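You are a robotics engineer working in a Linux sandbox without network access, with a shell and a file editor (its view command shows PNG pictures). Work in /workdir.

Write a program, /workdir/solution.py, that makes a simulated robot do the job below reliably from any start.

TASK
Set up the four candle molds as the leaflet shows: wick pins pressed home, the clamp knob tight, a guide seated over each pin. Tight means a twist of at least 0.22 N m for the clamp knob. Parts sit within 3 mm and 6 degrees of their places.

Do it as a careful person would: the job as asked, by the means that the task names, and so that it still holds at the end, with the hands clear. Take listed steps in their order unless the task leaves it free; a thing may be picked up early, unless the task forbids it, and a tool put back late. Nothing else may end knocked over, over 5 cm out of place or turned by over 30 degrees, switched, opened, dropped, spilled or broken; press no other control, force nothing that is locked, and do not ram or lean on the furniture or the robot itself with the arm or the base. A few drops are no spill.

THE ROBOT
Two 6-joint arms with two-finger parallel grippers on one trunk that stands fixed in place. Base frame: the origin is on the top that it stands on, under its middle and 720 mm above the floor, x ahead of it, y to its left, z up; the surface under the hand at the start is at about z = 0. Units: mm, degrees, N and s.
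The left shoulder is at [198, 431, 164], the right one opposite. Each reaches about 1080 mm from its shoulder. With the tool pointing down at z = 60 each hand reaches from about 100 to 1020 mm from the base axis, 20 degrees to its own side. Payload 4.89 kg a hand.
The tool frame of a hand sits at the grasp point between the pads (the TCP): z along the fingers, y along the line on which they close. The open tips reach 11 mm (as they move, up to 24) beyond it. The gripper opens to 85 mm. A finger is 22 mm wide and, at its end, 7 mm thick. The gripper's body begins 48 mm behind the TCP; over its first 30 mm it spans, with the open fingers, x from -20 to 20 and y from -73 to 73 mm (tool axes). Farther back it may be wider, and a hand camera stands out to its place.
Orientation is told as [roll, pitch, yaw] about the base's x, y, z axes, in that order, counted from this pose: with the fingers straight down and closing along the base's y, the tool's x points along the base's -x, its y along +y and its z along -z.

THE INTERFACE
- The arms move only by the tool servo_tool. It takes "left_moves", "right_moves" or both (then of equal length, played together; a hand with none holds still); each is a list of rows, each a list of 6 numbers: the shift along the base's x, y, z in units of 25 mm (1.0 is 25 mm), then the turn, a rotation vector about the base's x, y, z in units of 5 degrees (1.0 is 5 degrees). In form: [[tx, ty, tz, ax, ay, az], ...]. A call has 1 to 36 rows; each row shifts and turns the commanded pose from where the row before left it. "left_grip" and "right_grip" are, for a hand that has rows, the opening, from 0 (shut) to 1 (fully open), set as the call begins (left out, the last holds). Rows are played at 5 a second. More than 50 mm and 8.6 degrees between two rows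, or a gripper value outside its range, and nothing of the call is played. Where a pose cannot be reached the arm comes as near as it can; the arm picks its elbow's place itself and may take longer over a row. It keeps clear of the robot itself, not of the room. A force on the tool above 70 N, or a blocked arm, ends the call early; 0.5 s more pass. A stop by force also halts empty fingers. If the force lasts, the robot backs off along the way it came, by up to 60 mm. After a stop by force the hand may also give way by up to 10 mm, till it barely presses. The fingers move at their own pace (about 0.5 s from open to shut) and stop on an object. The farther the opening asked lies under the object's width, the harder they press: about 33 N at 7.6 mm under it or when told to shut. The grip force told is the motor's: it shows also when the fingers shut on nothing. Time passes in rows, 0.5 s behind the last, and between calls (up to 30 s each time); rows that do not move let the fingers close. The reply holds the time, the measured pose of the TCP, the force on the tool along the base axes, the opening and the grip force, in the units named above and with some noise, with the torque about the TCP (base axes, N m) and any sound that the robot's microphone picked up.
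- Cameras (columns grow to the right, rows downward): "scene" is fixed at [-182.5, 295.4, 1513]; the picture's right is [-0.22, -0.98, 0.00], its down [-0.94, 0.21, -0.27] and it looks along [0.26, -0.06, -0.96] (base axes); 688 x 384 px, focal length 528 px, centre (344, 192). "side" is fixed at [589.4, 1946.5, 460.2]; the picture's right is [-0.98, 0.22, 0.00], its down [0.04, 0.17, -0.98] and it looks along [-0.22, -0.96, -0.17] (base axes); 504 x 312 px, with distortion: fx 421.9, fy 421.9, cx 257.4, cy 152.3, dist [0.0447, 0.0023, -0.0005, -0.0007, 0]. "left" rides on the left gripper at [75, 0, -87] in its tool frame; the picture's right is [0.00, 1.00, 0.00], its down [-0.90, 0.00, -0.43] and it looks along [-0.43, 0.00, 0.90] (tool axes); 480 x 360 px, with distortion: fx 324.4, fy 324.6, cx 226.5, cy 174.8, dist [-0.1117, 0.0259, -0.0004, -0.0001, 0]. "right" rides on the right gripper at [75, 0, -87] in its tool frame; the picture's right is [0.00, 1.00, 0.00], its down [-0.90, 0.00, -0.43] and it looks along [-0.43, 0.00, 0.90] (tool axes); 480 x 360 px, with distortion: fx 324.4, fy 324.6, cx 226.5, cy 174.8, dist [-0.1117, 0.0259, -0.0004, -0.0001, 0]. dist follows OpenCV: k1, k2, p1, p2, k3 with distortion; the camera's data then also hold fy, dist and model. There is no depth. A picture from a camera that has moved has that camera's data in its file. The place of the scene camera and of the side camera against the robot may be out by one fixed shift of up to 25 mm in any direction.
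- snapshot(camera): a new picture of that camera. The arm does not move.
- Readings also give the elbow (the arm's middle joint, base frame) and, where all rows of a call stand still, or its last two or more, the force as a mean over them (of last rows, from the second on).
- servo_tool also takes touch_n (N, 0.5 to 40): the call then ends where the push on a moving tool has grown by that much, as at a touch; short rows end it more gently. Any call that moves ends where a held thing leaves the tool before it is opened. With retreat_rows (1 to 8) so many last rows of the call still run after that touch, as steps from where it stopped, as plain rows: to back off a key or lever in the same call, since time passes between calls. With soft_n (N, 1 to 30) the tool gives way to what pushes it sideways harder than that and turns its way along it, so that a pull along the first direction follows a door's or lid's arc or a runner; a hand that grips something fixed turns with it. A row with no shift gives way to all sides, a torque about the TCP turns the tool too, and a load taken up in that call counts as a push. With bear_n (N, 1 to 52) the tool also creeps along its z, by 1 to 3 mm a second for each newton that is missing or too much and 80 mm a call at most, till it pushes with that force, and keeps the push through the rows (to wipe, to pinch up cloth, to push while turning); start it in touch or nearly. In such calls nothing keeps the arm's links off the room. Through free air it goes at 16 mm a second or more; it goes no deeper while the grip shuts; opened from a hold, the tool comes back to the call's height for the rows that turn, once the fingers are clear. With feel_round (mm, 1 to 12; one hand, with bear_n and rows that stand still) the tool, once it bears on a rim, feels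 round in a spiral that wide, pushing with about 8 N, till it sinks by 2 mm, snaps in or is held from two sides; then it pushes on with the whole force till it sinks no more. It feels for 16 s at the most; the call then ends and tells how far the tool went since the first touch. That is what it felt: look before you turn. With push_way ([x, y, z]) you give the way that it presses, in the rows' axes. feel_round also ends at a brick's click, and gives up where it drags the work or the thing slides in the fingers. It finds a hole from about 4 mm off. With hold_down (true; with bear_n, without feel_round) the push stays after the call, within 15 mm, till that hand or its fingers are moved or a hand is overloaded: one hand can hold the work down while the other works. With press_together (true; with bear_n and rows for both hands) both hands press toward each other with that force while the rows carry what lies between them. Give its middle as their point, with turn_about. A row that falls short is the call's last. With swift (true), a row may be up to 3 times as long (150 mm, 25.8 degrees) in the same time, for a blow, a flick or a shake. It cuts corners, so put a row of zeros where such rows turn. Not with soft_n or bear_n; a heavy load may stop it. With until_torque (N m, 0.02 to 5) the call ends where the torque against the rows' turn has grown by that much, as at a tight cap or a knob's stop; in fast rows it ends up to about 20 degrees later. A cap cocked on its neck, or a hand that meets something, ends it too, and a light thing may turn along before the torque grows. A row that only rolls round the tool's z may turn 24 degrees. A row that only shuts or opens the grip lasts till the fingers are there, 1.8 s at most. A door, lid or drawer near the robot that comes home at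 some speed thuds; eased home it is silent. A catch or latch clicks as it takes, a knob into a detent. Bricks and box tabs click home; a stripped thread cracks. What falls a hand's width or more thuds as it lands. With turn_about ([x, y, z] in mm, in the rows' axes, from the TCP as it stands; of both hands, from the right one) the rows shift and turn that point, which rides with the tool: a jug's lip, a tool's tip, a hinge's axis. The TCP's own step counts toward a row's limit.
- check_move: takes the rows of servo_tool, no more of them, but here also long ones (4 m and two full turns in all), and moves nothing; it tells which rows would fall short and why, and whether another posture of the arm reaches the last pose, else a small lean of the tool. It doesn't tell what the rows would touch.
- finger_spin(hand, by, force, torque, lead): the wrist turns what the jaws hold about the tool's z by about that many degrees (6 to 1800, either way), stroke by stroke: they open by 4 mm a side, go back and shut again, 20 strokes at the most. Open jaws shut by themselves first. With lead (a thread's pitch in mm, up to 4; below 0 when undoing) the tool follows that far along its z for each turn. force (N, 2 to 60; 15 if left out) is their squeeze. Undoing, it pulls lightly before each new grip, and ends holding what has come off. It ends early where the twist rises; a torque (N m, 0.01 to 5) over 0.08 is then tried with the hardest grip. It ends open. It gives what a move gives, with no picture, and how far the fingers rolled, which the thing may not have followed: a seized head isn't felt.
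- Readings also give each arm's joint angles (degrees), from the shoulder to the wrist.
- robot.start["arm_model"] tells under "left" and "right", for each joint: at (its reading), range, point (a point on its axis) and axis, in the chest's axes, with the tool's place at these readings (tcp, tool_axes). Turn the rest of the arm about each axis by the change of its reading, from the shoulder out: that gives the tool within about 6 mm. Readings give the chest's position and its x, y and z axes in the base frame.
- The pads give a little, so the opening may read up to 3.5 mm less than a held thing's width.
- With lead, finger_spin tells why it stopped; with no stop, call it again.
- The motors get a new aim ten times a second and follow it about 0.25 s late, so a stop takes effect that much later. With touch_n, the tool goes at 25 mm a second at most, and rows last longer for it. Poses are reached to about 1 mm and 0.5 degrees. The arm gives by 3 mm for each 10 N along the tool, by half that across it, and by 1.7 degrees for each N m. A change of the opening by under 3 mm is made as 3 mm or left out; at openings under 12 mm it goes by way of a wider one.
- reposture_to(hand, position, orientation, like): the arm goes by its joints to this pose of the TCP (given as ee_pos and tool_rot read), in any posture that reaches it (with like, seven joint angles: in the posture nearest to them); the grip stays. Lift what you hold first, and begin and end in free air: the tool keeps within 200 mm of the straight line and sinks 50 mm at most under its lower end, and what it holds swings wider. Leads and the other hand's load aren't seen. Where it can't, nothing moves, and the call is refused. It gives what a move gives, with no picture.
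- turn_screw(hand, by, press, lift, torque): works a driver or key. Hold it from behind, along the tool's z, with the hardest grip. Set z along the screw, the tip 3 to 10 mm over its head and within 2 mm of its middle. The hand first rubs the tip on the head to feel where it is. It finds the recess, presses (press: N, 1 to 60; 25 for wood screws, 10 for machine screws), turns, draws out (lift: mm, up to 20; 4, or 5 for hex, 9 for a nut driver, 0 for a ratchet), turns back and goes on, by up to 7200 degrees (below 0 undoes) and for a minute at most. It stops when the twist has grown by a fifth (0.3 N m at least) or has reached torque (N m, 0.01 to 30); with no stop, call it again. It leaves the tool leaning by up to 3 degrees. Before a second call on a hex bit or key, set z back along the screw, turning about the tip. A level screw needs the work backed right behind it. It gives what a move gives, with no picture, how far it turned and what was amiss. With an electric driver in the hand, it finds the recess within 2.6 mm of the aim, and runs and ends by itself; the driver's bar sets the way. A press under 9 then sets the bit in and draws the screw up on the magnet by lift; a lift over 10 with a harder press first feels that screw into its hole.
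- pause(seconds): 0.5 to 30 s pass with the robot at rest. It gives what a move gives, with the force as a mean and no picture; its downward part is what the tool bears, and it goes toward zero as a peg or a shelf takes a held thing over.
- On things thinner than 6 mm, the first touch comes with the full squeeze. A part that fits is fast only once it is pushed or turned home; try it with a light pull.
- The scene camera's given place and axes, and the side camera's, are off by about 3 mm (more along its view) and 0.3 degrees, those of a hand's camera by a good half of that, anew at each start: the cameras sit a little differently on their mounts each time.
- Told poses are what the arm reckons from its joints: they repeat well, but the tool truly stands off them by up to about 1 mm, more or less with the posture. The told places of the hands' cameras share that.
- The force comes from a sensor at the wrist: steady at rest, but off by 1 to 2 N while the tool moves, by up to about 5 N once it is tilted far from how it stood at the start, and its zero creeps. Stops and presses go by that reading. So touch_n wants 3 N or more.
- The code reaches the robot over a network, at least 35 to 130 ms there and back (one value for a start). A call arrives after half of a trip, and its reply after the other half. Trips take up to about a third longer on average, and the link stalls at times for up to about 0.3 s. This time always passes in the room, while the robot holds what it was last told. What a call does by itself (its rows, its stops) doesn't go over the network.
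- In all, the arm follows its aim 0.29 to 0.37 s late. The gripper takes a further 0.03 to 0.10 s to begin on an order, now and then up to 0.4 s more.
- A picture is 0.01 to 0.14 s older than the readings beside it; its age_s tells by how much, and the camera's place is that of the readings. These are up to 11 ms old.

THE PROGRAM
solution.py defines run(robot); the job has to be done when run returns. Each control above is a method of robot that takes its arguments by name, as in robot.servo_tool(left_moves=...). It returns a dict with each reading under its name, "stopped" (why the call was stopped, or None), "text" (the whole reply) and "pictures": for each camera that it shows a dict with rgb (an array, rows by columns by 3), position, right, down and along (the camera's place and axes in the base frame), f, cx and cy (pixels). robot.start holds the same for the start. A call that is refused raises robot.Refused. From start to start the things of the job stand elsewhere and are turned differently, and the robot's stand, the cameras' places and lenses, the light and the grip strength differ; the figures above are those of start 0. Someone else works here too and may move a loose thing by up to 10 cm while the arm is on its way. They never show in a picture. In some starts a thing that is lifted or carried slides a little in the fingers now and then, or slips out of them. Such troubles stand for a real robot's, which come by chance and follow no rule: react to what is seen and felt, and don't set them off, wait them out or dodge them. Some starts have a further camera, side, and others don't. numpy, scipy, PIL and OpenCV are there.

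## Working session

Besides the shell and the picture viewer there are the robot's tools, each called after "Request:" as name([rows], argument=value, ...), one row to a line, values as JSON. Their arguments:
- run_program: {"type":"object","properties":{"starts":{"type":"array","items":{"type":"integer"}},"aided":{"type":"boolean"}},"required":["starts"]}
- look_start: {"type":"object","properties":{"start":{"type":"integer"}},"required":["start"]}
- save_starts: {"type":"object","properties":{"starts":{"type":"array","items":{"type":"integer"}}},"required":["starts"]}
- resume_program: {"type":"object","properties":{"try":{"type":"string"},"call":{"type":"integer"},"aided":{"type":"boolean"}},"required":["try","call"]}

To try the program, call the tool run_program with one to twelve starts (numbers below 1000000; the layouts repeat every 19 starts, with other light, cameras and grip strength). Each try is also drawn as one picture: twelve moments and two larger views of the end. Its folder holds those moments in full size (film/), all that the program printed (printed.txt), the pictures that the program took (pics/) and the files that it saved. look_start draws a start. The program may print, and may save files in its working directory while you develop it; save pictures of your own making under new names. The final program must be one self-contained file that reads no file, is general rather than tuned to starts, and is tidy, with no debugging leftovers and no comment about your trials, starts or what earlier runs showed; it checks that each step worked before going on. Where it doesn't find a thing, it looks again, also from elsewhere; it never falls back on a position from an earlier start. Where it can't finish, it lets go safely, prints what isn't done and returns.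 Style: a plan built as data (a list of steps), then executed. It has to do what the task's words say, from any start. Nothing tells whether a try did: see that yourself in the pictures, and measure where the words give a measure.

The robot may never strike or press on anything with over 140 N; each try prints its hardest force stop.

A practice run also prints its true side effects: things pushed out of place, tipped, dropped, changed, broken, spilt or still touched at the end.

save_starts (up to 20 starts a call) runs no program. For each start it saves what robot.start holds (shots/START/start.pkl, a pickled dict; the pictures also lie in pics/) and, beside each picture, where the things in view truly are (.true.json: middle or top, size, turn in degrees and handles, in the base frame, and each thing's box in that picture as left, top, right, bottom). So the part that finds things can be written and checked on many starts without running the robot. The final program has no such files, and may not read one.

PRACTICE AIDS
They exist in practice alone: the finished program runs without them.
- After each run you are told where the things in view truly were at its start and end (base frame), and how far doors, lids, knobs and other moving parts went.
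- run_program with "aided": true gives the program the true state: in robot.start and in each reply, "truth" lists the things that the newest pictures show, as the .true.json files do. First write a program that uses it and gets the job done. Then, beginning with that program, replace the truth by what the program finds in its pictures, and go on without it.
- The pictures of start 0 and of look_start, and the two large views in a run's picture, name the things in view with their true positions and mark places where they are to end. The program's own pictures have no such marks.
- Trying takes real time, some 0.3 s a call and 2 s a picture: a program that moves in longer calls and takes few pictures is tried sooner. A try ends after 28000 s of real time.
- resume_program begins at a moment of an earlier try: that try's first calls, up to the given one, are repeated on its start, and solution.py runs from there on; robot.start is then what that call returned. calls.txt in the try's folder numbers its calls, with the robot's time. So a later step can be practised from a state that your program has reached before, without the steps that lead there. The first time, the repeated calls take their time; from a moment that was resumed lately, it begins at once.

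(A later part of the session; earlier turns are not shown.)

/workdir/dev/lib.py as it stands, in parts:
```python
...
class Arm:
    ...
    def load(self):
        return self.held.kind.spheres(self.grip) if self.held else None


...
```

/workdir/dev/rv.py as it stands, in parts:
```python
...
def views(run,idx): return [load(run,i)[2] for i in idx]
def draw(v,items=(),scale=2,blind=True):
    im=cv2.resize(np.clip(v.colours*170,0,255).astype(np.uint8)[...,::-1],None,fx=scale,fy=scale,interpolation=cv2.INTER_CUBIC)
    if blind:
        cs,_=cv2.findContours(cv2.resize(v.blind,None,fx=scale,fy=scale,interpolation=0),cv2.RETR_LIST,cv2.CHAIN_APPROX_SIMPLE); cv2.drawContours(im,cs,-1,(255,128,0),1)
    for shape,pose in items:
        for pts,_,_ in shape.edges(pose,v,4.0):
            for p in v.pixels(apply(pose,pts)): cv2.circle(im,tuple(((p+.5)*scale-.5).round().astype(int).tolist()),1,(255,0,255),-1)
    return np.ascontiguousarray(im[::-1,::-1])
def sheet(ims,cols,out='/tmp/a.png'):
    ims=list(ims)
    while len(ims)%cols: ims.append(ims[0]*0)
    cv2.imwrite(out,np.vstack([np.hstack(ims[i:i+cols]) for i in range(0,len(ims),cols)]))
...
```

```bash
cd /workdir; cat src/70_handling.py src/75_room.py src/80_fitting.py src/90_plan.py
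```

```text
# ---------------------------------------------------------------------------
# Choosing how to take a part and where to put it; taking it and putting it down.
# ---------------------------------------------------------------------------

TOUCH = 6.0     # N


@dataclass
class Choice:
    arm: Arm
    thing: Thing
    hold: Hold
    grasp: np.ndarray       # the tool's pose in the part's frame

    @property
    def pose(self):
        return self.thing.pose @ self.grasp

    @property
    def hover(self):
        """The pose to look from, with the tips well clear of the part."""
        return self.pose @ shift(z=-(self.thing.kind.height - self.hold.height + self.hold.depth + 28))

    def room(self, bench):
        """The room that the hand has to spare on its way in, and as it closes."""
        closed = bench.space(self.arm, self.hold.width, [self.thing]).room(self.pose, near=True)
        if closed < 0:
            return closed
        return bench.space(self.arm, self.hold.opening, [self.thing]).room(self.way_in, near=True)

    @property
    def way_in(self):
        return along(straight(self.hover, self.pose), 15, 5)


def twist_cost(arm, pose):
    """Grows as the wrist has to turn far, or near to its stops."""
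    now, then = arm.kinematics.postures(np.array([arm.pose, pose]))[:, 5]
    return abs(then - now) / 30 + max(0.0, abs(then) - 140) / 3


def lift(arm, thing, hold):
    """Raises the part between the fingers out of whatever it sits in."""
    rise = 45 if thing.carrier else 20
    arm.held, arm.hold, arm.grip = thing, hold, inverse(arm.pose) @ thing.pose
    thing.put("held", thing.pose)
    arm.follow([straight(arm.aim, shift(z=rise) @ arm.aim)])


def grasps(bench, arm, thing, holds, most):
    """The clear ways for this arm to take a part, the best first, each with the bench and the arm as they would then be."""
    def candidates():
        for hold in holds:
            for lean in hold.leans:
                choices = [Choice(arm, thing, hold, hold.grasp(yaw, lean)) for yaw in hold.yaws]
                rooms = [(choice.room(bench), choice) for choice in choices]
                ranked = [(twist_cost(arm, choice.pose) - min(room, 12), choice) for room, choice in rooms if room >= 0]
                yield from (choice for _, choice in sorted(ranked, key=lambda entry: entry[0])[:3])

    for choice in itertools.islice(candidates(), most):
        laden, hand, part = bench.imagined(arm, thing)
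        try:
            laden.go(hand, choice.hover, choice.hold.opening, [choice.pose])
        except NoWay:
            continue
        hand.play([choice.pose], choice.hold.width)
        lift(hand, part, choice.hold)
        if laden.space(hand, other_at=laden.other(hand).aim).open_exits(hand.aim, 1):
            yield choice, laden, hand


def placing(bench, arm, seat, rise, period, facing=None):
    """A tool pose that puts the held part on a seat, turned by any multiple of a period, and that the arm can
    come down to from rise above it; if possible, with the tool's yaw near facing. None if there is none."""
    ranked = []
    for angle in range(0, 360, period or 15):
        if not period and facing is not None:
            angle += facing - yaw_of(seat @ inverse(arm.grip) @ TOOL_DOWN)
        pose = seat @ turn(z=angle) @ inverse(arm.grip)
        if np.isfinite(arm.kinematics.postures(pose)).all():
            aside = 0 if facing is None else abs(wrap(yaw_of(pose @ TOOL_DOWN) - facing))
            ranked.append((twist_cost(arm, pose) + aside / 8, pose))
    space = bench.space(arm, arm.hold.release)
    clear = (pose for _, pose in sorted(ranked, key=lambda entry: entry[0])
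             if space.room(along(straight(shift(z=2) @ pose, shift(z=rise) @ pose), 15, 5), near=True) >= 0)
    return next((pose for pose in itertools.islice(clear, 3) if bench.can_go(arm, shift(z=rise) @ pose, [pose])), None)


def free_spots(bench, thing):
    """Places on the table with room for a hand all round the part, those on its way to the base first."""
    blocks = bench.blocks([thing]) + MAST
    radius = length(thing.kind.spheres(np.eye(4))[:, :2]).max()
    spots, taken = [shift(x, y) for x in range(150, 540, 15) for y in range(-480, 490, 15)], [thing.pose]
    for spot in sorted(spots, key=lambda spot: apart(spot, thing.pose) + 0.5 * apart(spot, bench.base.pose)):
        if (min(apart(spot, shift(*arm.kinematics.shoulder)) for arm in bench.arms) > 290
                and apart(spot, bench.base.pose) > 165 + radius and min(apart(spot, other) for other in taken) > 70
                and gap_to_blocks(beads(place_of(spot), place_of(spot) + 100 * UP, radius, 5), blocks) > 32):
            taken.append(spot)
            yield spot


def take(bench, choice):
    """Takes a part, looking at it from above and again before the fingers close."""
    arm, thing, hold = choice.arm, choice.thing, choice.hold
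    seen = bench.rack if thing.carrier is bench.rack else thing
    log("take", thing.kind.name, arm.name, desc(choice.pose @ TOOL_DOWN), arm.reply["clock"])  #dev
    bench.go(arm, choice.hover, hold.opening, [choice.pose])
    sight(bench, seen, bench.look(arm), 8.0)
    if apart(arm.aim, choice.hover) > 25 or choice.room(bench) < -1.5:
        raise Trouble(f"the {thing.kind.name} has to be taken another way")
    arm.settle(choice.hover)
    try:
        if arm.feel_to(choice.pose, TOUCH):
            raise Trouble(f"the fingers met something beside the {thing.kind.name}")
        arm.settle(choice.pose)
        sight(bench, seen, bench.look(arm), 2.5)
        arm.settle(choice.pose)
        arm.stay(3, hold.squeeze)
        log("  closed", arm.opening, arm.reply[arm.name + "_finger_force"], arm.force)  #dev
        if not max(hold.squeeze + 1.0, hold.width - 8.0) < arm.opening < hold.width + 2.5:
            raise Trouble(f"the fingers did not close on the {thing.kind.name}")
    except Trouble:
        seen.state = "lost"
        arm.stay(3, hold.opening)
        arm.follow([straight(arm.aim, choice.hover)])
        raise
    lift(arm, thing, hold)
    arm.grip[1, 3] = inverse(choice.grasp)[1, 3]


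def check_grip(arm, view):
    """Corrects, from a picture, how the part sits in the fingers."""
    thing = arm.held
    if thing.kind is pin:
        return
    shape, pose = thing.kind.upright.shape, arm.pose @ arm.grip
    if thing.kind is seal:
        shape = shape.moved(inverse(arm.grip) @ np.diag([1, min(1, (arm.opening + 1.5) / 54), 1, 1]) @ arm.grip)
    pads = arm.pose @ shift(z=tip_depth(arm.opening) - arm.hold.depth)
    free = fit_shape(shape, pose, [view], (4, 1, 4, 0, 6, 2), (12, 8, 4, 2, 2), pads)  #dev
    fit = fit_shape(shape, pose, [view], (2, 0 if thing.kind is tube else 1, 0, 0, 0, 2 if thing.kind.upright.period else 0), (4, 2, 2), pads)
    log("  in hand", desc(inverse(pads) @ fit.pose @ inverse(pose) @ pads), round(fit.match, 2), "free", desc(inverse(pads) @ free.pose @ inverse(pose) @ pads), round(free.match, 2), arm.opening)  #dev
    if fit.good(0.5):
        arm.grip = inverse(arm.pose) @ fit.pose


def let_go(arm, state, pose, carrier=None, site=None, back=50.0):
    """Opens the fingers and draws the hand back."""
    thing, arm.held = arm.held, None
    thing.put(state, pose, carrier, site)
    arm.stay(3, arm.hold.release)
    arm.follow([straight(arm.aim, arm.aim @ shift(z=-back))])


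def set_aside(bench, arm, spots=()):
    """Stands the held part on one of these spots, or else on any free one."""
    spots = itertools.chain(spots, itertools.islice(free_spots(bench, arm.held), 15))
    goal = next((goal for goal in (placing(bench, arm, spot, 25, 0) for spot in spots) if goal is not None), None)
    if goal is None:
        raise Trouble(f"there is no room to put the {arm.held.kind.name} down")
    log("set aside", desc(goal @ arm.grip))  #dev
    bench.go(arm, shift(z=25) @ goal, then=[goal])
    arm.feel_to(shift(z=-5) @ goal, 4.0, 2.0)
    pose = arm.pose @ arm.grip
    let_go(arm, "loose", shift(*place_of(pose)[:2]) @ turn(z=yaw_of(pose)))


@dataclass
class Errand:
    """Getting a part of a kind to a seat, to which it comes down from rise above."""
    kind: Kind
    seat: np.ndarray
    rise: float
    facing: float = None

    def parts(self, bench):
        return sorted(bench.of(self.kind, "loose"), key=lambda thing: apart(thing.pose, self.seat))

    def goal(self, bench, arm):
        """The tool's pose on the seat, if this hand holds a part in such a way that it can get there."""
        if arm.held and arm.held.kind is self.kind and arm.hold is self.kind.upright.holds[0]:
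            return placing(bench, arm, self.seat, self.rise, self.kind.upright.period, self.facing)
        return None

    def direct(self, bench, things=None):
        """A way to take a part such that it can go straight to the seat."""
        for thing in things or self.parts(bench):
            for arm in nearest_arms(bench, thing) if thing.rest is self.kind.upright else ():
                for choice, laden, hand in grasps(bench, arm, thing, thing.rest.holds[:1], 3):
                    if self.goal(laden, hand) is not None:
                        return choice
        return None

    def relayed(self, bench):
        """A way to take a part, and a spot to stand it on from where it can go straight to the seat."""
        moves = (removal(bench, thing, lambda after, moved: self.direct(after, [moved])) for thing in self.parts(bench))
        return next(filter(None, moves), None)

    def cleared(self, bench):
        """A way to take something that is in the way, and a spot to stand it on."""
        def nearness(other):
            return min([apart(other.pose, self.seat) - 80]
                       + [apart(other.pose, thing.pose) for thing in self.parts(bench) if thing is not other])

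        others = sorted((thing for thing in bench.standing() if thing.carrier is None and thing.rest.holds), key=nearness)
        for solved in (self.direct, self.relayed):
            for other in others[:6]:
                move = solved(bench.without(other)) and removal(bench, other, lambda after, _: solved(after))
                if move:
                    return move
        moves = (removal(bench, other, lambda *_: True) for other in others[:6] if not other.moved)
        return next(filter(None, moves), None)


def removal(bench, thing, helps):
    """A way to take a part and a spot to stand it on, such that the bench would then be one that helps."""
    spots, verdicts = list(itertools.islice(free_spots(bench, thing), 12)), {}
    for arm in nearest_arms(bench, thing):
        for choice, laden, hand in grasps(bench, arm, thing, thing.rest.holds, 12):
            for index, spot in enumerate(spots):
                if verdicts.get(index, True) and placing(laden, hand, spot, 25, 0) is not None:
                    after, moved = bench.imagined(thing)
                    moved.put("loose", spot)
                    verdicts[index] = helps(after, moved)
                    if verdicts[index]:
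                        return choice, spot
    return None


def fetch(bench, errand):
    """Gets a part into a hand that can put it on the seat; returns that arm and the tool's pose there."""
    for _ in range(6):
        for arm in bench.arms:
            goal = errand.goal(bench, arm)
            if goal is not None:
                return arm, goal
            if arm.held:
                set_aside(bench, arm)
        choice = errand.direct(bench)
        move = (choice, None) if choice else errand.relayed(bench) or errand.cleared(bench)
        if move is None:
            break
        choice, spot = move
        take(bench, choice)
        if spot is not None:
            choice.thing.moved = True
            set_aside(bench, choice.arm, [spot])
    raise Trouble(f"no {errand.kind.name} can be brought to its place")
# ---------------------------------------------------------------------------
# A shoulder passes lower over the table than the pins will stand, so a base
# that lies under its sweep is first drawn out from there by one of its pockets.
# ---------------------------------------------------------------------------

SHOULDER_SWEEP = 222.0


def shoulder_room(bench, pose):
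    """How far the pins of a base at this pose would stand outside the shoulders' sweep."""
    return min(apart(pose @ shift(x, y), shift(*arm.kinematics.shoulder))
               for x, y in POCKETS for arm in bench.arms) - SHOULDER_SWEEP


def has_room(bench):
    return bench.base.pose is not None and (bool(bench.of(seal, "fitted")) or shoulder_room(bench, bench.base.pose) >= 0)


def in_the_way(bench, offset):
    """The things that the base would meet if it slid by an offset."""
    spheres = np.vstack([base.spheres(shift(*share * offset) @ bench.base.pose) for share in (0.5, 1.0)])
    return [thing for thing in bench.standing()
            if thing is not bench.base and gap_to_blocks(spheres, thing.kind.blocks(thing.pose)) < 12]


def draw_base_out(bench):
    offsets = [next((offset for offset in np.outer(range(6, 130, 2), way)
                     if shoulder_room(bench, shift(*offset) @ bench.base.pose) > 8), None) for way in circle(1, 0, corners=24)]
    offset = min((offset for offset in offsets if offset is not None), key=lambda offset: length(offset) + sum(
        15 if thing.rest.holds and thing.carrier is None else 200 for thing in in_the_way(bench, offset)))
    for thing in in_the_way(bench, offset):
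        move = removal(bench, thing, lambda after, moved: moved not in in_the_way(after, offset))
        if move is None:
            raise Trouble(f"the {thing.kind.name} can't be taken out of the way")
        take(bench, move[0])
        set_aside(bench, move[0].arm, [move[1]])
    site = max(range(len(POCKETS)), key=lambda site: bench.base.pose[:2, :2] @ POCKETS[site] @ offset[:2])
    slack = offset * 22 / length(offset)
    for arm, aside in itertools.product(nearest_arms(bench, bench.base), (0, 20, -20, 40, -40)):
        hook = bench.base.pose @ tool_at(*POCKETS[site], 13.5 + tip_depth(0), 225 + 90 * site + aside)
        end = shift(*offset + slack) @ hook
        if bench.space(arm, 0, [bench.base]).room(along(straight(hook, end), 10, 5), near=True) >= 0 \
                and bench.can_go(arm, shift(z=30) @ hook, [hook, end], 0):
            break
    else:
        raise Trouble("no hand can draw the mold base out")
    log("draw base", arm.name, offset)  #dev
    bench.go(arm, shift(z=30) @ hook, 0, [hook, end])
    met = arm.feel_to(hook, TOUCH)
    if not met:
        arm.play([*along(straight(hook, end), 3, 5)[1:], end, end, shift(*offset) @ hook])
        bench.base.put("loose", shift(*offset) @ bench.base.pose)
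    arm.follow([straight(arm.aim, shift(z=130) @ arm.aim)])
    arm.stay(3, FULL_OPENING)
    sight(bench, bench.base, bench.look(arm), 10.0)
# ---------------------------------------------------------------------------
# Fitting the parts. Heights are those of a part's underside over the table.
# ---------------------------------------------------------------------------

KNOB_TORQUE, THREAD_PITCH = 0.4, 1.25


@dataclass(frozen=True)
class Fitting:
    kind: Kind
    seat: float         # where it ends
    entry: float        # where it meets what it has to go into or over
    approach: float     # where it is brought in and looked at
    push: float         # N
    allowance: float    # how far above its seat it may come to a stop


SEAL_FITTING = Fitting(seal, 12, 18, 32, 8, 3.5)
PIN_FITTING = Fitting(pin, 16, 35, 55, 35, 2.0)
TUBE_FITTING = Fitting(tube, 26, 35, 150, 8, 3.5)
PLATE_FITTING = Fitting(plate, 91, 124, 150, 6, 3.0)
KNOB_FITTING = Fitting(knob, 120.5, 124, 150, 6, 1.8)
GUIDE_FITTING = Fitting(guide, 93.5, 132, 156, 6, 3.0)


def seat_of(bench, fitting, site):
    """A part's pose when it is home; a guide lies square to the line from the stud."""
    if site is None:
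        return bench.base.pose @ shift(z=fitting.seat)
    return bench.base.pose @ shift(*POCKETS[site], fitting.seat) @ turn(z=135 + 90 * site)


def lower(arm, goal, fitting):
    """Brings the held part down onto its seat, feeling for the way in where it catches."""
    def above():
        return arm.pose[2, 3] - goal[2, 3]

    over = shift(z=fitting.entry - fitting.seat + 4) @ goal
    arm.settle(shift(z=above()) @ goal)
    if not arm.feel_to(over, TOUCH):
        arm.settle(over)
    for attempt in range(4):
        touched = arm.feel_to(shift(z=-above() - 4 - 0.35 * fitting.push) @ arm.aim, fitting.push, 1.5)
        log("  lowered", round(above(), 1), touched, (place_of(arm.pose) - place_of(goal))[:2].round(1), arm.force, arm.opening)  #dev
        if above() < fitting.allowance:
            return
        if attempt == 1 and fitting.kind.upright.period:
            arm.play([turn_at(arm.aim, angle) for angle in (0, 1, 2, 1, 0, -1, -2, -1, 0, 0)], bear_n=5)
        else:
            arm.stay(10, bear_n=max(8, 1.4 * fitting.push), feel_round=4)
        log("  felt", round(above(), 1), (place_of(arm.pose) - place_of(goal))[:2].round(1), arm.force, arm.reply["stopped"])  #dev
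        arm.aim = arm.pose
        arm.settle(shift(z=1 + 0.3 * max(0.0, arm.force[2])) @ arm.pose)
    arm.follow([straight(arm.aim, shift(z=fitting.approach - fitting.seat - above()) @ arm.aim)])
    raise Trouble(f"the {fitting.kind.name} does not go home")


def turn_at(pose, angle):
    return pose @ turn(z=angle)


def inspect(bench, thing, view):
    """Checks in a picture that a fitted part sits at its place."""
    others = bench.without(thing)
    sight(others, others.base, view.without(thing.rest.shape.mask(thing.pose, view)), 2.5, 0.5)
    bench.base.put("loose", others.base.pose)
    shape = thing.rest.shape + others.shape_of(others.base).hiding().moved(inverse(thing.relative))
    fit = fit_shape(shape, thing.pose, [view], (1, 1, 4, 0, 0, 4 if thing.rest.period else 0), (10, 6, 3, 2, 2))
    off = inverse(thing.pose) @ fit.pose
    log("  inspect", thing.kind.name, desc(off), round(fit.match, 2), round(fit.seen, 2))  #dev
    if not fit.good(0.4, 0.2) or length(place_of(off)) > 3 or abs(yaw_of(off)) > 5:
        log("  NOT SEATED")  #dev


def is_fitted(bench, fitting, site=None):
    return bench.fitted(fitting.kind, site) is not None


def fit_part(bench, fitting, site=None):
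    """Fetches a part and puts it on its seat, with the camera on the outer side."""
    facing = None if site is None else yaw_of(bench.base.pose) + 225 + 90 * site
    errand = Errand(fitting.kind, seat_of(bench, fitting, site), fitting.approach - fitting.seat, facing)
    arm, goal = fetch(bench, errand)
    thing = arm.held
    bench.go(arm, shift(z=errand.rise) @ goal, then=[goal])
    view = bench.look(arm)
    check_grip(arm, view)
    sight(bench, bench.base, view, 4.0, 0.5)
    seat = aligned(seat_of(bench, fitting, site), arm.pose @ arm.grip, fitting.kind.upright.period)
    lower(arm, seat @ inverse(arm.grip), fitting)
    if fitting.kind is knob:
        return screw_down(bench, arm, seat)
    let_go(arm, "fitted", seat, bench.base, site, 80 if fitting.kind is pin else 65)
    if fitting.kind is not pin:
        inspect(bench, thing, bench.look(arm))


def screw_down(bench, arm, seat):
    thing, arm.held = arm.held, None
    thing.put("fitted", shift(z=-7) @ seat, bench.base)
    start, tight = arm.pose[2, 3], 0
    for _ in range(7):
        arm.note(bench.robot.finger_spin(hand=arm.name, by=1080, force=20, torque=KNOB_TORQUE, lead=THREAD_PITCH))
        arm.aim = arm.pose
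        log("  spun", arm.reply["fingers rolled"], arm.reply["strokes"], round(start - arm.pose[2, 3], 1), arm.reply["stopped"], arm.reply["clock"])  #dev
        tight += "torque" in (arm.reply["stopped"] or "")
        if tight == 2:
            break
    arm.follow([straight(arm.aim, shift(z=65) @ arm.aim)])
    view = bench.look(arm)
    fits = [fit_shape(KNOB, thing.pose @ turn(z=yaw), [view], (0.5, 0.5, 5, 0, 0, 10)) for yaw in (0, 20, 40)]
    fit = max(fits, key=lambda fit: fit.match)
    log("  knob", desc(inverse(bench.base.pose) @ fit.pose), fit.match)  #dev
    thing.put("fitted", fit.pose, bench.base)
# ---------------------------------------------------------------------------
# The plan. The first step that is not done is always the one worked on, so
# whatever is lost or undone on the way is taken up again.
# ---------------------------------------------------------------------------

@dataclass(frozen=True)
class Step:
    title: str
    is_done: callable
    action: callable
    arguments: tuple = ()
    tries: int = 5


def fitting_steps(title, fitting):
    return [Step(f"{title} {site + 1}", is_fitted, fit_part, (fitting, site)) for site in range(len(POCKETS))]


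PLAN = [
    Step("find the parts", all_found, search, tries=3),
    Step("check the right camera", lambda bench, index: bench.arms[index].calibrated, calibrate, (1,)),
    Step("check the left camera", lambda bench, index: bench.arms[index].calibrated, calibrate, (0,)),
    Step("draw the base clear of the shoulders", has_room, draw_base_out, tries=3),
    *fitting_steps("seat seal", SEAL_FITTING),
    *fitting_steps("press home wick pin", PIN_FITTING),
    *fitting_steps("stand tube", TUBE_FITTING),
    Step("lay on the clamp plate", is_fitted, fit_part, (PLATE_FITTING,)),
    Step("put on the clamp knob", is_fitted, fit_part, (KNOB_FITTING,)),
    *fitting_steps("seat guide", GUIDE_FITTING),
]


def open_steps(bench):
    return [step for step in PLAN if not step.is_done(bench, *step.arguments)]


def clear_hands(bench):
    """Puts down whatever is still held, and takes both hands away."""
    for arm in bench.arms:
        try:
            if arm.held:
                set_aside(bench, arm)
            bench.park(arm)
        except (Trouble, bench.robot.Refused) as trouble:
            print(f"The {arm.name} hand is not clear: {trouble}")


def run(robot):
    bench, failures = Bench(robot), collections.Counter()
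    start_log(bench)  #dev
    while (steps := open_steps(bench)) and failures[steps[0]] < steps[0].tries:
        step = steps[0]
        log("==", step.title, clock(bench))  #dev
        try:
            step.action(bench, *step.arguments)
            if not step.is_done(bench, *step.arguments):
                raise Trouble("it did not work")
        except (Trouble, robot.Refused) as trouble:
            failures[step] += 1
            print(f"{step.title}: {trouble}")
    clear_hands(bench)
    print("Not done: " + "; ".join(step.title for step in steps) if steps else "The four molds are set up.")
```

```bash
cd /workdir; cat dev/build.sh dev/hdr.py dev/devlog.py dev/lg.sh dev/off.py dev/smoke.py dev/rv.py dev/mont.py
```

```text
#!/bin/bash
# usage: build.sh [final] [extra files...]
cd /workdir
python3 - "$@" <<'PY'
import sys,glob
parts=[open(f).read().strip('\n') for f in sorted(glob.glob('src/*.py'))]
head=open('dev/hdr.py').read().strip('\n')
body='\n\n\n'.join(parts)+'\n'
lib=head+'\n\n\n'+open('dev/devlog.py').read()+'\n\n'+body
open('dev/lib.py','w').write(lib)
if sys.argv[1:]==['final']:
    open('solution.py','w').write(head+'\n\n\n'+''.join(l for l in body.splitlines(True) if not l.rstrip().endswith('#dev')))
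else:
    open('solution.py','w').write(lib+''.join('\n\n'+open(f).read() for f in sys.argv[1:]))
PY
import collections
import copy
import itertools
from dataclasses import dataclass, field

import cv2
import numpy as np
from scipy.spatial import ConvexHull
from scipy.spatial.transform import Rotation

import pickle, time, sys
np.set_printoptions(suppress=True, precision=2)
LOG = dict(file=None, n=0, t0=time.time(), level=1)
def desc(p):
    r = Rotation.from_matrix(p[:3, :3]).as_euler('xyz', degrees=True)
    return '(%.1f %.1f %.1f | %.1f %.1f %.1f)' % (*p[:3, 3], *r)
def log(*a, level=1):
    if LOG['file']: print(*a, file=LOG['file'], flush=True)
    elif level <= LOG['level']: print(*a)
def clock(bench): return '%.0f real %.0f cpu %.0f' % (max(a.reply['clock'] for a in bench.arms), time.time() - LOG['t0'], time.process_time())
def start_log(bench):
    if 'offline' in vars(type(bench.robot)): return
    LOG['file'] = open('log.txt', 'w'); LOG['t0'] = time.time()
    import builtins
    globals()['print'] = lambda *a, **k: builtins.print(*a, **k) if 'file' in k else (builtins.print(*a), builtins.print('!!', *a, file=LOG['file'], flush=True))
def snap(bench):
    ix = {id(t): i for i, t in enumerate(bench.things)}
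    return dict(things=[(t.kind.name, t.state, ix.get(id(t.carrier)), t.relative, t.site) for t in bench.things], leaflet=bench.leaflet, side=bench.side,
                arms=[dict(pose=a.pose, opening=a.opening, tint=a.tint, mount=a.mount, grip=a.grip, held=ix.get(id(a.held)),
                           hold=a.hold and a.hold.__dict__, calibrated=a.calibrated) for a in bench.arms])
def keep(bench, arm, view, picture):
    if 'offline' in vars(type(bench.robot)): return
    LOG['n'] += 1
    pic = dict(picture); pic['rgb'] = cv2.imencode('.png', picture['rgb'])[1]
    pickle.dump(dict(picture=pic, arm=arm.name, state=snap(bench)), open('v%03d.pkl' % LOG['n'], 'wb'))
    log('  [v%03d %s]' % (LOG['n'], arm.name))
#!/bin/bash
# lg.sh rundir [from-regex] [lines]
grep -av "as much as\|force on the tool\|^   sighting\|^   ends\|^left_\|^right_\|^chest\|^clock\|^stopped\|^$" /workdir/runs/$1/log.txt | cut -c1-210 | awk '/^  \[v/{printf "%s",$1; next}{print}' | awk -v r="${2:-.}" -v n="${3:-1000}" '!on && $0~r{on=1} on && c++<n'
# kinematic stand-in: runs the plan on known layouts without pictures
import sys; sys.path.insert(0,'/workdir/dev')
import lib, pickle, time, numpy as np
from lib import *
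KN={k.name:k for k in KINDS}
def restore(b,st):
    for t,(name,state,c,rel,site) in zip(b.things,st['things']):
        t.state,t.relative,t.site=state,rel,site; t.carrier=None if c is None else b.things[c]
    b.leaflet=st['leaflet']; b.side=min(b.side,st.get('side',0))
class Rb:
    offline=True
    class Refused(Exception): pass
    def __init__(s,n): s.start=pickle.load(open(f'/workdir/shots/{n%19}/start.pkl','rb')); s.rows=0
WID={h.squeeze:h.width for k in KINDS for r in k.rests for h in r.holds}
def play(a,poses,opening=None,**o):
    poses=list(poses); a.robot.rows+=len(poses)+3
    if not poses: return None
    a.pose=a.aim=poses[-1]; a.reply['clock']=a.robot.rows/5
    if opening is not None: a.opening=next(w for w in sorted({h.width for k in KINDS for r in k.rests for h in r.holds if h.squeeze==opening},reverse=True) if w<a.opening-5)-0.5 if opening in WID and opening<a.opening-6 and len(poses)==3 and np.allclose(poses[0],poses[-1]) and opening<a.opening else opening
    return None
def setup(n,st):
    b=Bench(Rb(n)); restore(b,st)
    for a in b.arms: a.calibrated=True
    return b
def stub():
    lib.Arm.play=play; lib.Bench.look=lambda b,a:None
    for f in ('sight','check_grip','inspect','aim_at_support','review'): setattr(lib,f,lambda *a,**k:None)
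    def sd(b,arm,seat):
        t,arm.held=arm.held,None; t.put('fitted',shift(z=-7)@seat,b.base); arm.opening=51; arm.follow([straight(arm.aim,shift(z=65)@arm.aim)]); b.tight=True
    lib.screw_down=sd
def execute(b,verbose=False):
    ev=[]
    lib.log=lambda *a,**k:(ev.append(a),verbose and print(*a))
    for s in PLAN:
        if s.action in (lib.fit_part,lib.draw_base_out) and not s.is_done(b,*s.arguments):
            try: s.action(b,*s.arguments)
            except Trouble as e: return 'FAIL %s: %s'%(s.title,e),ev
    return 'ok',ev
LEAF={0:(560,200),2:(560,125),4:(500,200),5:(540,200),6:(540,150),7:(540,100),8:(520,60),9:(540,200)}
def layouts():
    L=pickle.load(open('/workdir/dev/layouts.pkl','rb'))
    for n,st in L.items():
        if st['leaflet'] is None: st['leaflet']=shift(*LEAF[n])@turn(y=27.7)
        st['things']=[t if t[1]!='lost' else (t[0],'loose',None,shift(587,-60),None) for t in st['things']]
    return L
def random_layout(seed):
    r=np.random.default_rng(seed); U=r.uniform
    off=np.clip(U(-260,260),-200,200); dy=U(-90,90); leaf=shift(U(535,560),off+dy)@turn(z=U(-8,8))@turn(y=27.7)
    cols=[(60,420),(60,-420)]; placed=[]
    LB=block(leaf,(0,30),(-212,212),(0,328))
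    def put(kind,gen,colgap=8):
        for _ in range(5000):
            p=gen(); sp=kind.spheres(p)
            if gap_to_blocks(sp,placed+[post(shift(*c),88,0,200) for c in cols]+[post(np.eye(4),60,0,200),LB])>colgap and sp[:,0].min()>-40 and abs(sp[:,1]-off).max()<690:
                placed.extend(block(p,xs,ys,(0,200),rad) for xs,ys,_,rad in kind.boxes); return p
        raise RuntimeError
    B=put(base,lambda:shift(U(200,400),np.clip(off+U(-60,120),-190,240))@turn(z=U(-20,20)))
    bx,by=B[:2,3]
    R=put(rack,lambda:shift(np.clip(bx+U(-200,30),150,400),by+U(-255,-150))@turn(z=U(70,130)),20)
    P=put(plate,lambda:shift(np.clip(bx+U(-190,140),95,430),by+U(-490,-350))@turn(z=U(0,90)),10)
    def left(): return shift(U(0,530),off+(U(60,560) if U()<0.88 else U(-160,60)))@turn(z=U(0,360))
    def right(): return shift(U(70,500) if U()<0.9 else U(500,590),off+(U(-360,0) if U()<0.8 else U(0,210)))@turn(z=U(0,360))
    th=[('mold base','loose',None,B,None),('pin rack','loose',None,R,None),('clamp plate','loose',None,P,None)]
    for k,g in ((seal,left),(tube,left),(knob,right),(guide,right)):
        for _ in range(k.count): th.append((k.name,'loose',None,put(k,g,14),None))
    if U()<0.15:
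        placed[:]=placed[:-5]+placed[-5:]; i=7; 
        try: th[i]=(tube.name,'loose',None,put(tube,lambda:left()@tube.rests[1].attitude,14),None)
        except RuntimeError: pass
    th+=[('wick pin','loose',1,shift(s,0,5),None) for s in RACK_SLOTS]
    return dict(things=th,leaflet=leaf,side=max(off-765,-850))
def layout(n): return layouts()[n] if n<100 else random_layout(n)
if __name__=='__main__':
    stub(); L=layouts()
    for n in [int(a) for a in sys.argv[1:]] or L:
        b=setup(n,layout(n)); t0=time.time(); r,ev=execute(b,len(sys.argv)==2)
        print(n,r,'takes',' '.join(e[1].split()[1][:2]+e[2][0].upper() if e[0]=='take' else '>' if e[0]=='set aside' else 'DRAW%d'%length(e[2]) for e in ev if e[0] in('take','set aside','draw base')),'rows %ds cpu %.0fs'%(b.robot.rows/5,time.time()-t0),flush=True)
# runs the real loop with pictures stubbed out: catches plain errors
from off import *
stub(); n=int(sys.argv[1]) if sys.argv[1:] else 8; st=layout(n)
def fake_search(b): restore(b,st)
def fake_cal(b,i): b.arms[i].calibrated=True
import dataclasses
lib.PLAN[:]=[dataclasses.replace(s,action={lib.search:fake_search,lib.calibrate:fake_cal}.get(s.action,s.action)) for s in PLAN]
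lib.log=lambda *a,**k:None
lib.run(Rb(n))
# saved views of a run
import sys; sys.path.insert(0,'/workdir/dev')
from off import *
import glob
class Snap(Rb):
    offline=True
    def snapshot(s,camera): return {'pictures':{camera:s.picture}}
def load(run,i):
    d=pickle.load(open(f'/workdir/runs/{run}/v{i:03d}.pkl','rb')); n=int(run.split('start')[1])
    pic=dict(d['picture']); pic['rgb']=cv2.imdecode(pic['rgb'],1)
    r=Snap(n); r.picture=pic; b=Bench(r); st=d['state']; restore(b,st)
    for a,s in zip(b.arms,st['arms']):
        a.pose=a.aim=s['pose']; a.opening=s['opening']; a.tint=s['tint']; a.mount=s['mount']; a.grip=s['grip']; a.calibrated=s['calibrated']
        a.held=None if s['held'] is None else b.things[s['held']]
        if a.held: a.hold=min((h for r_ in a.held.kind.rests for h in r_.holds),key=lambda h:sum(getattr(h,k)!=v for k,v in s['hold'].items() if hasattr(h,k)))
    arm=b.arms[d['arm']=='right']; v=b.look(arm); v.rgb=pic['rgb']
    return b,arm,v
def views(run,idx): return [load(run,i)[2] for i in idx]
def draw(v,items=(),scale=2,blind=True):
    im=cv2.resize(np.clip(v.colours*170,0,255).astype(np.uint8)[...,::-1],None,fx=scale,fy=scale,interpolation=cv2.INTER_CUBIC)
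    if blind:
        cs,_=cv2.findContours(cv2.resize(v.blind,None,fx=scale,fy=scale,interpolation=0),cv2.RETR_LIST,cv2.CHAIN_APPROX_SIMPLE); cv2.drawContours(im,cs,-1,(255,128,0),1)
    for shape,pose in items:
        for pts,_,_ in shape.edges(pose,v,4.0):
            for p in v.pixels(apply(pose,pts)): cv2.circle(im,tuple(((p+.5)*scale-.5).round().astype(int).tolist()),1,(255,0,255),-1)
    return np.ascontiguousarray(im[::-1,::-1])
def sheet(ims,cols,out='/tmp/a.png'):
    ims=list(ims)
    while len(ims)%cols: ims.append(ims[0]*0)
    cv2.imwrite(out,np.vstack([np.hstack(ims[i:i+cols]) for i in range(0,len(ims),cols)]))
def ortho(vs,z=0,xs=(-100,820),ys=(-1000,1000),pitch=3):
    P=plane(shift(z=z),np.arange(xs[1],xs[0],-pitch),np.arange(ys[1],ys[0],-pitch)); tot=np.zeros(P.shape,np.float32); w=np.zeros(P.shape[:2],np.float32)
    for v in vs:
        loc=v.local(P); px=v.lens(loc); k=v.shows(px)*(loc[...,2]>0)*((np.maximum(v.eye[2]-z,0)/length(loc))**10+.002)
        tot+=k[...,None]*v.read(v.colours,px); w+=k
    return np.clip(tot/(w[...,None]+1e-9)*170,0,255).astype(np.uint8)[...,::-1].copy()
import sys,cv2,numpy as np
# usage: mont.py out cols scale flip files...
out,cols,sc,flip=sys.argv[1],int(sys.argv[2]),float(sys.argv[3]),int(sys.argv[4])
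ims=[]
for f in sys.argv[5:]:
    im=cv2.imread(f)
    if im is None: continue
    if flip: im=im[::-1,::-1]
    im=cv2.resize(im,None,fx=sc,fy=sc,interpolation=cv2.INTER_CUBIC if sc>1 else cv2.INTER_AREA)
    if ims and im.shape!=ims[0].shape: im=cv2.resize(im,ims[0].shape[1::-1])
    cv2.putText(im,f.split('/')[-1][:-4],(4,14),0,0.5,(255,0,255),1)
    ims.append(im)
while len(ims)%cols: ims.append(ims[0]*0)
cv2.imwrite(out,np.vstack([np.hstack(ims[i:i+cols]) for i in range(0,len(ims),cols)]))
```

```bash
cd /workdir; dev/lg.sh 026_start20 "== press home wick pin 2" 22; dev/lg.sh 026_start20 "== stand tube 2" 14; python3 - <<'E'
import json
d=json.load(open('/workdir/shots/14/pics/000_scene.true.json')) if __import__('os').path.exists('/workdir/shots/14/pics/000_scene.true.json') else None
print(str(d)[:1500])
E
```

```text
== press home wick pin 2 400 real 568 cpu 25
take wick pin right (216.1 -169.1 74.0 | 0.0 0.0 -99.8) 400.5
[v038  sight pin rack (0.0 0.3 0.0 | 0.0 0.0 0.0) 1.0 0.84
[v039  sight pin rack (0.3 -0.2 0.0 | 0.0 0.0 -0.0) 1.0 0.67
  closed 3.1 38.9 [-0.1  -0.58  0.43]
[v040  sight mold base (0.0 -0.4 0.0 | 0.0 0.0 0.0) 1.0 0.63
   SOUND ['heard: snap'] 430.5
  lowered -2.3 True [0.9 0.5] [ 0.6 -1.   2.5] 3.1
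== press home wick pin 3 434 real 614 cpu 26
take wick pin right (219.6 -208.6 74.0 | 0.0 0.0 -54.9) 433.7
[v041  sight pin rack (-0.4 -0.2 0.0 | 0.0 0.0 0.1) 0.99 0.87
[v042  sight pin rack (0.2 0.2 0.0 | 0.0 0.0 -0.0) 1.0 0.66
  closed 3.1 39.2 [-0.91 -0.48  0.9 ]
[v043  sight mold base (0.8 -0.4 0.0 | 0.0 0.0 -0.1) 0.97 0.63
   SOUND ['heard: snap'] 468.3
  lowered -1.5 True [0.7 1. ] [0.1 0.  2.1] 3.1
== press home wick pin 4 472 real 669 cpu 27
take wick pin right (223.3 -248.6 74.0 | 0.0 0.0 65.2) 471.5
[v044  sight pin rack (0.2 0.4 0.0 | 0.0 0.0 -0.3) 0.95 0.72
[v045  sight pin rack (0.1 -0.3 0.0 | 0.0 0.0 -0.1) 0.96 0.44
  closed 3.1 39.2 [-0.36 -0.08  0.47]
[v046  sight mold base (0.0 0.5 0.0 | 0.0 0.0 0.0) 0.95 0.64
== stand tube 2 566 real 791 cpu 29
take mold tube left (297.1 250.5 70.6 | 0.0 0.0 -90.0) 565.6
[v051  sight mold tube (-0.2 -0.5 0.0 | 0.0 0.0 0.0) 0.86 1.0
[v052  sight mold tube (-0.0 0.1 0.0 | 0.0 0.0 0.0) 0.73 1.0
  closed 54.0 43.9 [0.41 0.48 0.95]
[v053  in hand (-0.2 0.0 0.0 | -0.0 0.0 -0.0) 0.6 free (0.9 -0.3 -1.2 | -0.0 -2.0 0.3) 0.66 54.0
  sight mold base (0.3 -0.2 0.0 | 0.0 0.0 -0.1) 0.87 0.55
  lowered -0.1 True [ 0.8 -0.6] [0.3 1.1 1.6] 54.0
[v054  sight mold base (0.0 0.0 0.0 | 0.0 0.0 0.1) 0.91 0.7
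  inspect mold tube (-0.4 -0.6 0.9 | 0.0 0.0 0.0) 0.87 1.0
== stand tube 3 609 real 838 cpu 31
take mold tube left (72.3 132.1 70.6 | 0.0 0.0 -45.0) 609.2
[v055  sight mold tube (0.6 0.7 0.0 | 0.0 0.0 0.0) 0.77 1.0
[v056  sight mold tube (0.0 -0.0 0.0 | 0.0 0.0 0.0) 0.77 1.0
{'time_s': 0.0, 'things': [{'name': 'mold base', 'centre': [275.0, 0.0, 62.0], 'size': [170.0, 170.0, 124.0], 'yaw': -90.0, 'tilt': 0, 'foot_top_z': [0.0, 124.0], 'box': [300, 160, 362, 221]}, {'name': 'rubber seal', 'centre': [445.0, 99.0, 12.0], 'size': [54.0, 54.0, 23.0], 'yaw': 20.0, 'tilt': 0, 'foot_top_z': [0.0, 23.0], 'box': [289, 124, 308, 143]}, {'name': 'mold tube', 'centre': [365.0, -231.0, 38.0], 'size': [54.0, 54.0, 75.0], 'yaw': -96.0, 'tilt': 0, 'foot_top_z': [0.0, 75.0], 'box': [404, 145, 425, 169]}, {'name': 'pin guide', 'centre': [582.0, -341.0, 10.0], 'size': [56.0, 16.0, 19.0], 'yaw': -151.0, 'tilt': 0, 'foot_top_z': [0.0, 19.0], 'box': [442, 81, 455, 100]}, {'name': 'rubber seal', 'centre': [127.0, -6.0, 12.0], 'size': [54.0, 54.0, 23.0], 'yaw': 112.0, 'tilt': 0, 'foot_top_z': [0.0, 23.0], 'box': [323, 232, 343, 252]}, {'name': 'mold tube', 'centre': [299.0, 341.0, 26.0], 'size': [54.0, 54.0, 75.0], 'yaw': -104.0, 'tilt': 87, 'foot_top_z': [-14.0, 66.0], 'box': [197, 163, 223, 194]}, {'name': 'pin guide', 'centre': [437.0, -334.0, 10.0], 'size': [56.0, 16.0, 19.0], 'yaw': -41.0, 'tilt': 0, 'foot_top_z': [0.0, 19.0], 'box': [440, 128, 456, 145]}, {'name': 'rubber seal', 'centre': [243.0, 196.0, 12.0], 'size': [54.0, 54.0, 23.0], 'yaw': 100.0, 'tilt': 0, 'foot_top_z': [0.0, 23.0], 'box': [252, 190, 272, 210]}, {'name': 'mold tube', 'centre': [395.0, 207.0, 38.0], 'size': [54.0, 54.0, 75.0], 'yaw': 95.0, 'tilt': 0, 'foot_top_z': [0.0, 75.0], 'box': [247, 133
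```

```bash
cd /workdir; cat runs/026_start*/log.txt | grep -a "in hand" | sed 's/[()|]//g' | awk '{print $11,$12,$13,$14,$15,$16,$17,$18}' | python3 -c "
import sys,numpy as np
a=np.array([[float(x) for x in l.split()] for l in sys.stdin])
np.set_printoptions(suppress=True,precision=2,linewidth=150)
for lo,hi,n in((44,51.5,'seal'),(51.5,54.2,'tube'),(54.2,58,'guide'),(20,28,'plate'),(30,38,'knob')):
    b=a[(a[:,7]>=lo)&(a[:,7]<hi)]
    if len(b): print(n,len(b),'med',np.median(b,0),'\n  min',b.min(0),'\n  max',b.max(0))
"
```

```text
seal 33 med [ 0.   -0.1  -0.3   0.    1.6   0.3   0.99 48.3 ] 
  min [-1.   -0.8  -3.7   0.   -0.7  -0.6   0.88 46.4 ] 
  max [ 2.5  1.   1.4  0.1  9.7  1.2  1.  50. ]
tube 16 med [-0.4  -0.05 -0.15  0.   -2.2  -0.1   0.69 53.05] 
  min [-4.1  -0.8  -1.6  -0.   -7.6  -0.3   0.52 52.5 ] 
  max [ 1.3   0.8   4.2  -0.    0.3   0.5   0.99 54.1 ]
guide 16 med [-0.8   0.2   0.75  0.    1.7   0.    0.79 55.9 ] 
  min [-3.2  -0.7  -0.6  -0.    0.   -0.2   0.75 55.9 ] 
  max [ 0.9   0.7   4.2  -0.    2.5   0.5   0.85 56.2 ]
plate 4 med [-0.05  0.   -0.65  0.    0.1  -0.05  0.81 24.05] 
  min [-0.2  -0.1  -0.9  -0.   -0.3  -0.1   0.76 24.  ] 
  max [ 0.3   0.9  -0.5  -0.    0.1   0.1   0.87 25.9 ]
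knob 4 med [ 0.85  0.2  -1.35  0.    1.85  0.1   0.75 34.35] 
  min [ 0.2  -0.7  -1.5   0.    0.5  -0.5   0.74 34.  ] 
  max [ 1.1   0.8  -0.7   0.    2.5   0.5   0.79 34.6 ]
```

```bash
cd /workdir/dev; OMP_NUM_THREADS=1 python3 - <<'E'
from rv import *
vs=views('026_start20',[2,5,44,45,46,50])
sheet([draw(v,scale=1,blind=False) for v in vs],3)
a=draw(vs[2],scale=3,blind=False); b=draw(vs[4],scale=3,blind=False)
cv2.imwrite('/tmp/b.png',np.hstack([a[150:1000,400:1050],b[150:1000,400:1050]]))
E
```

```text
(no output)
```

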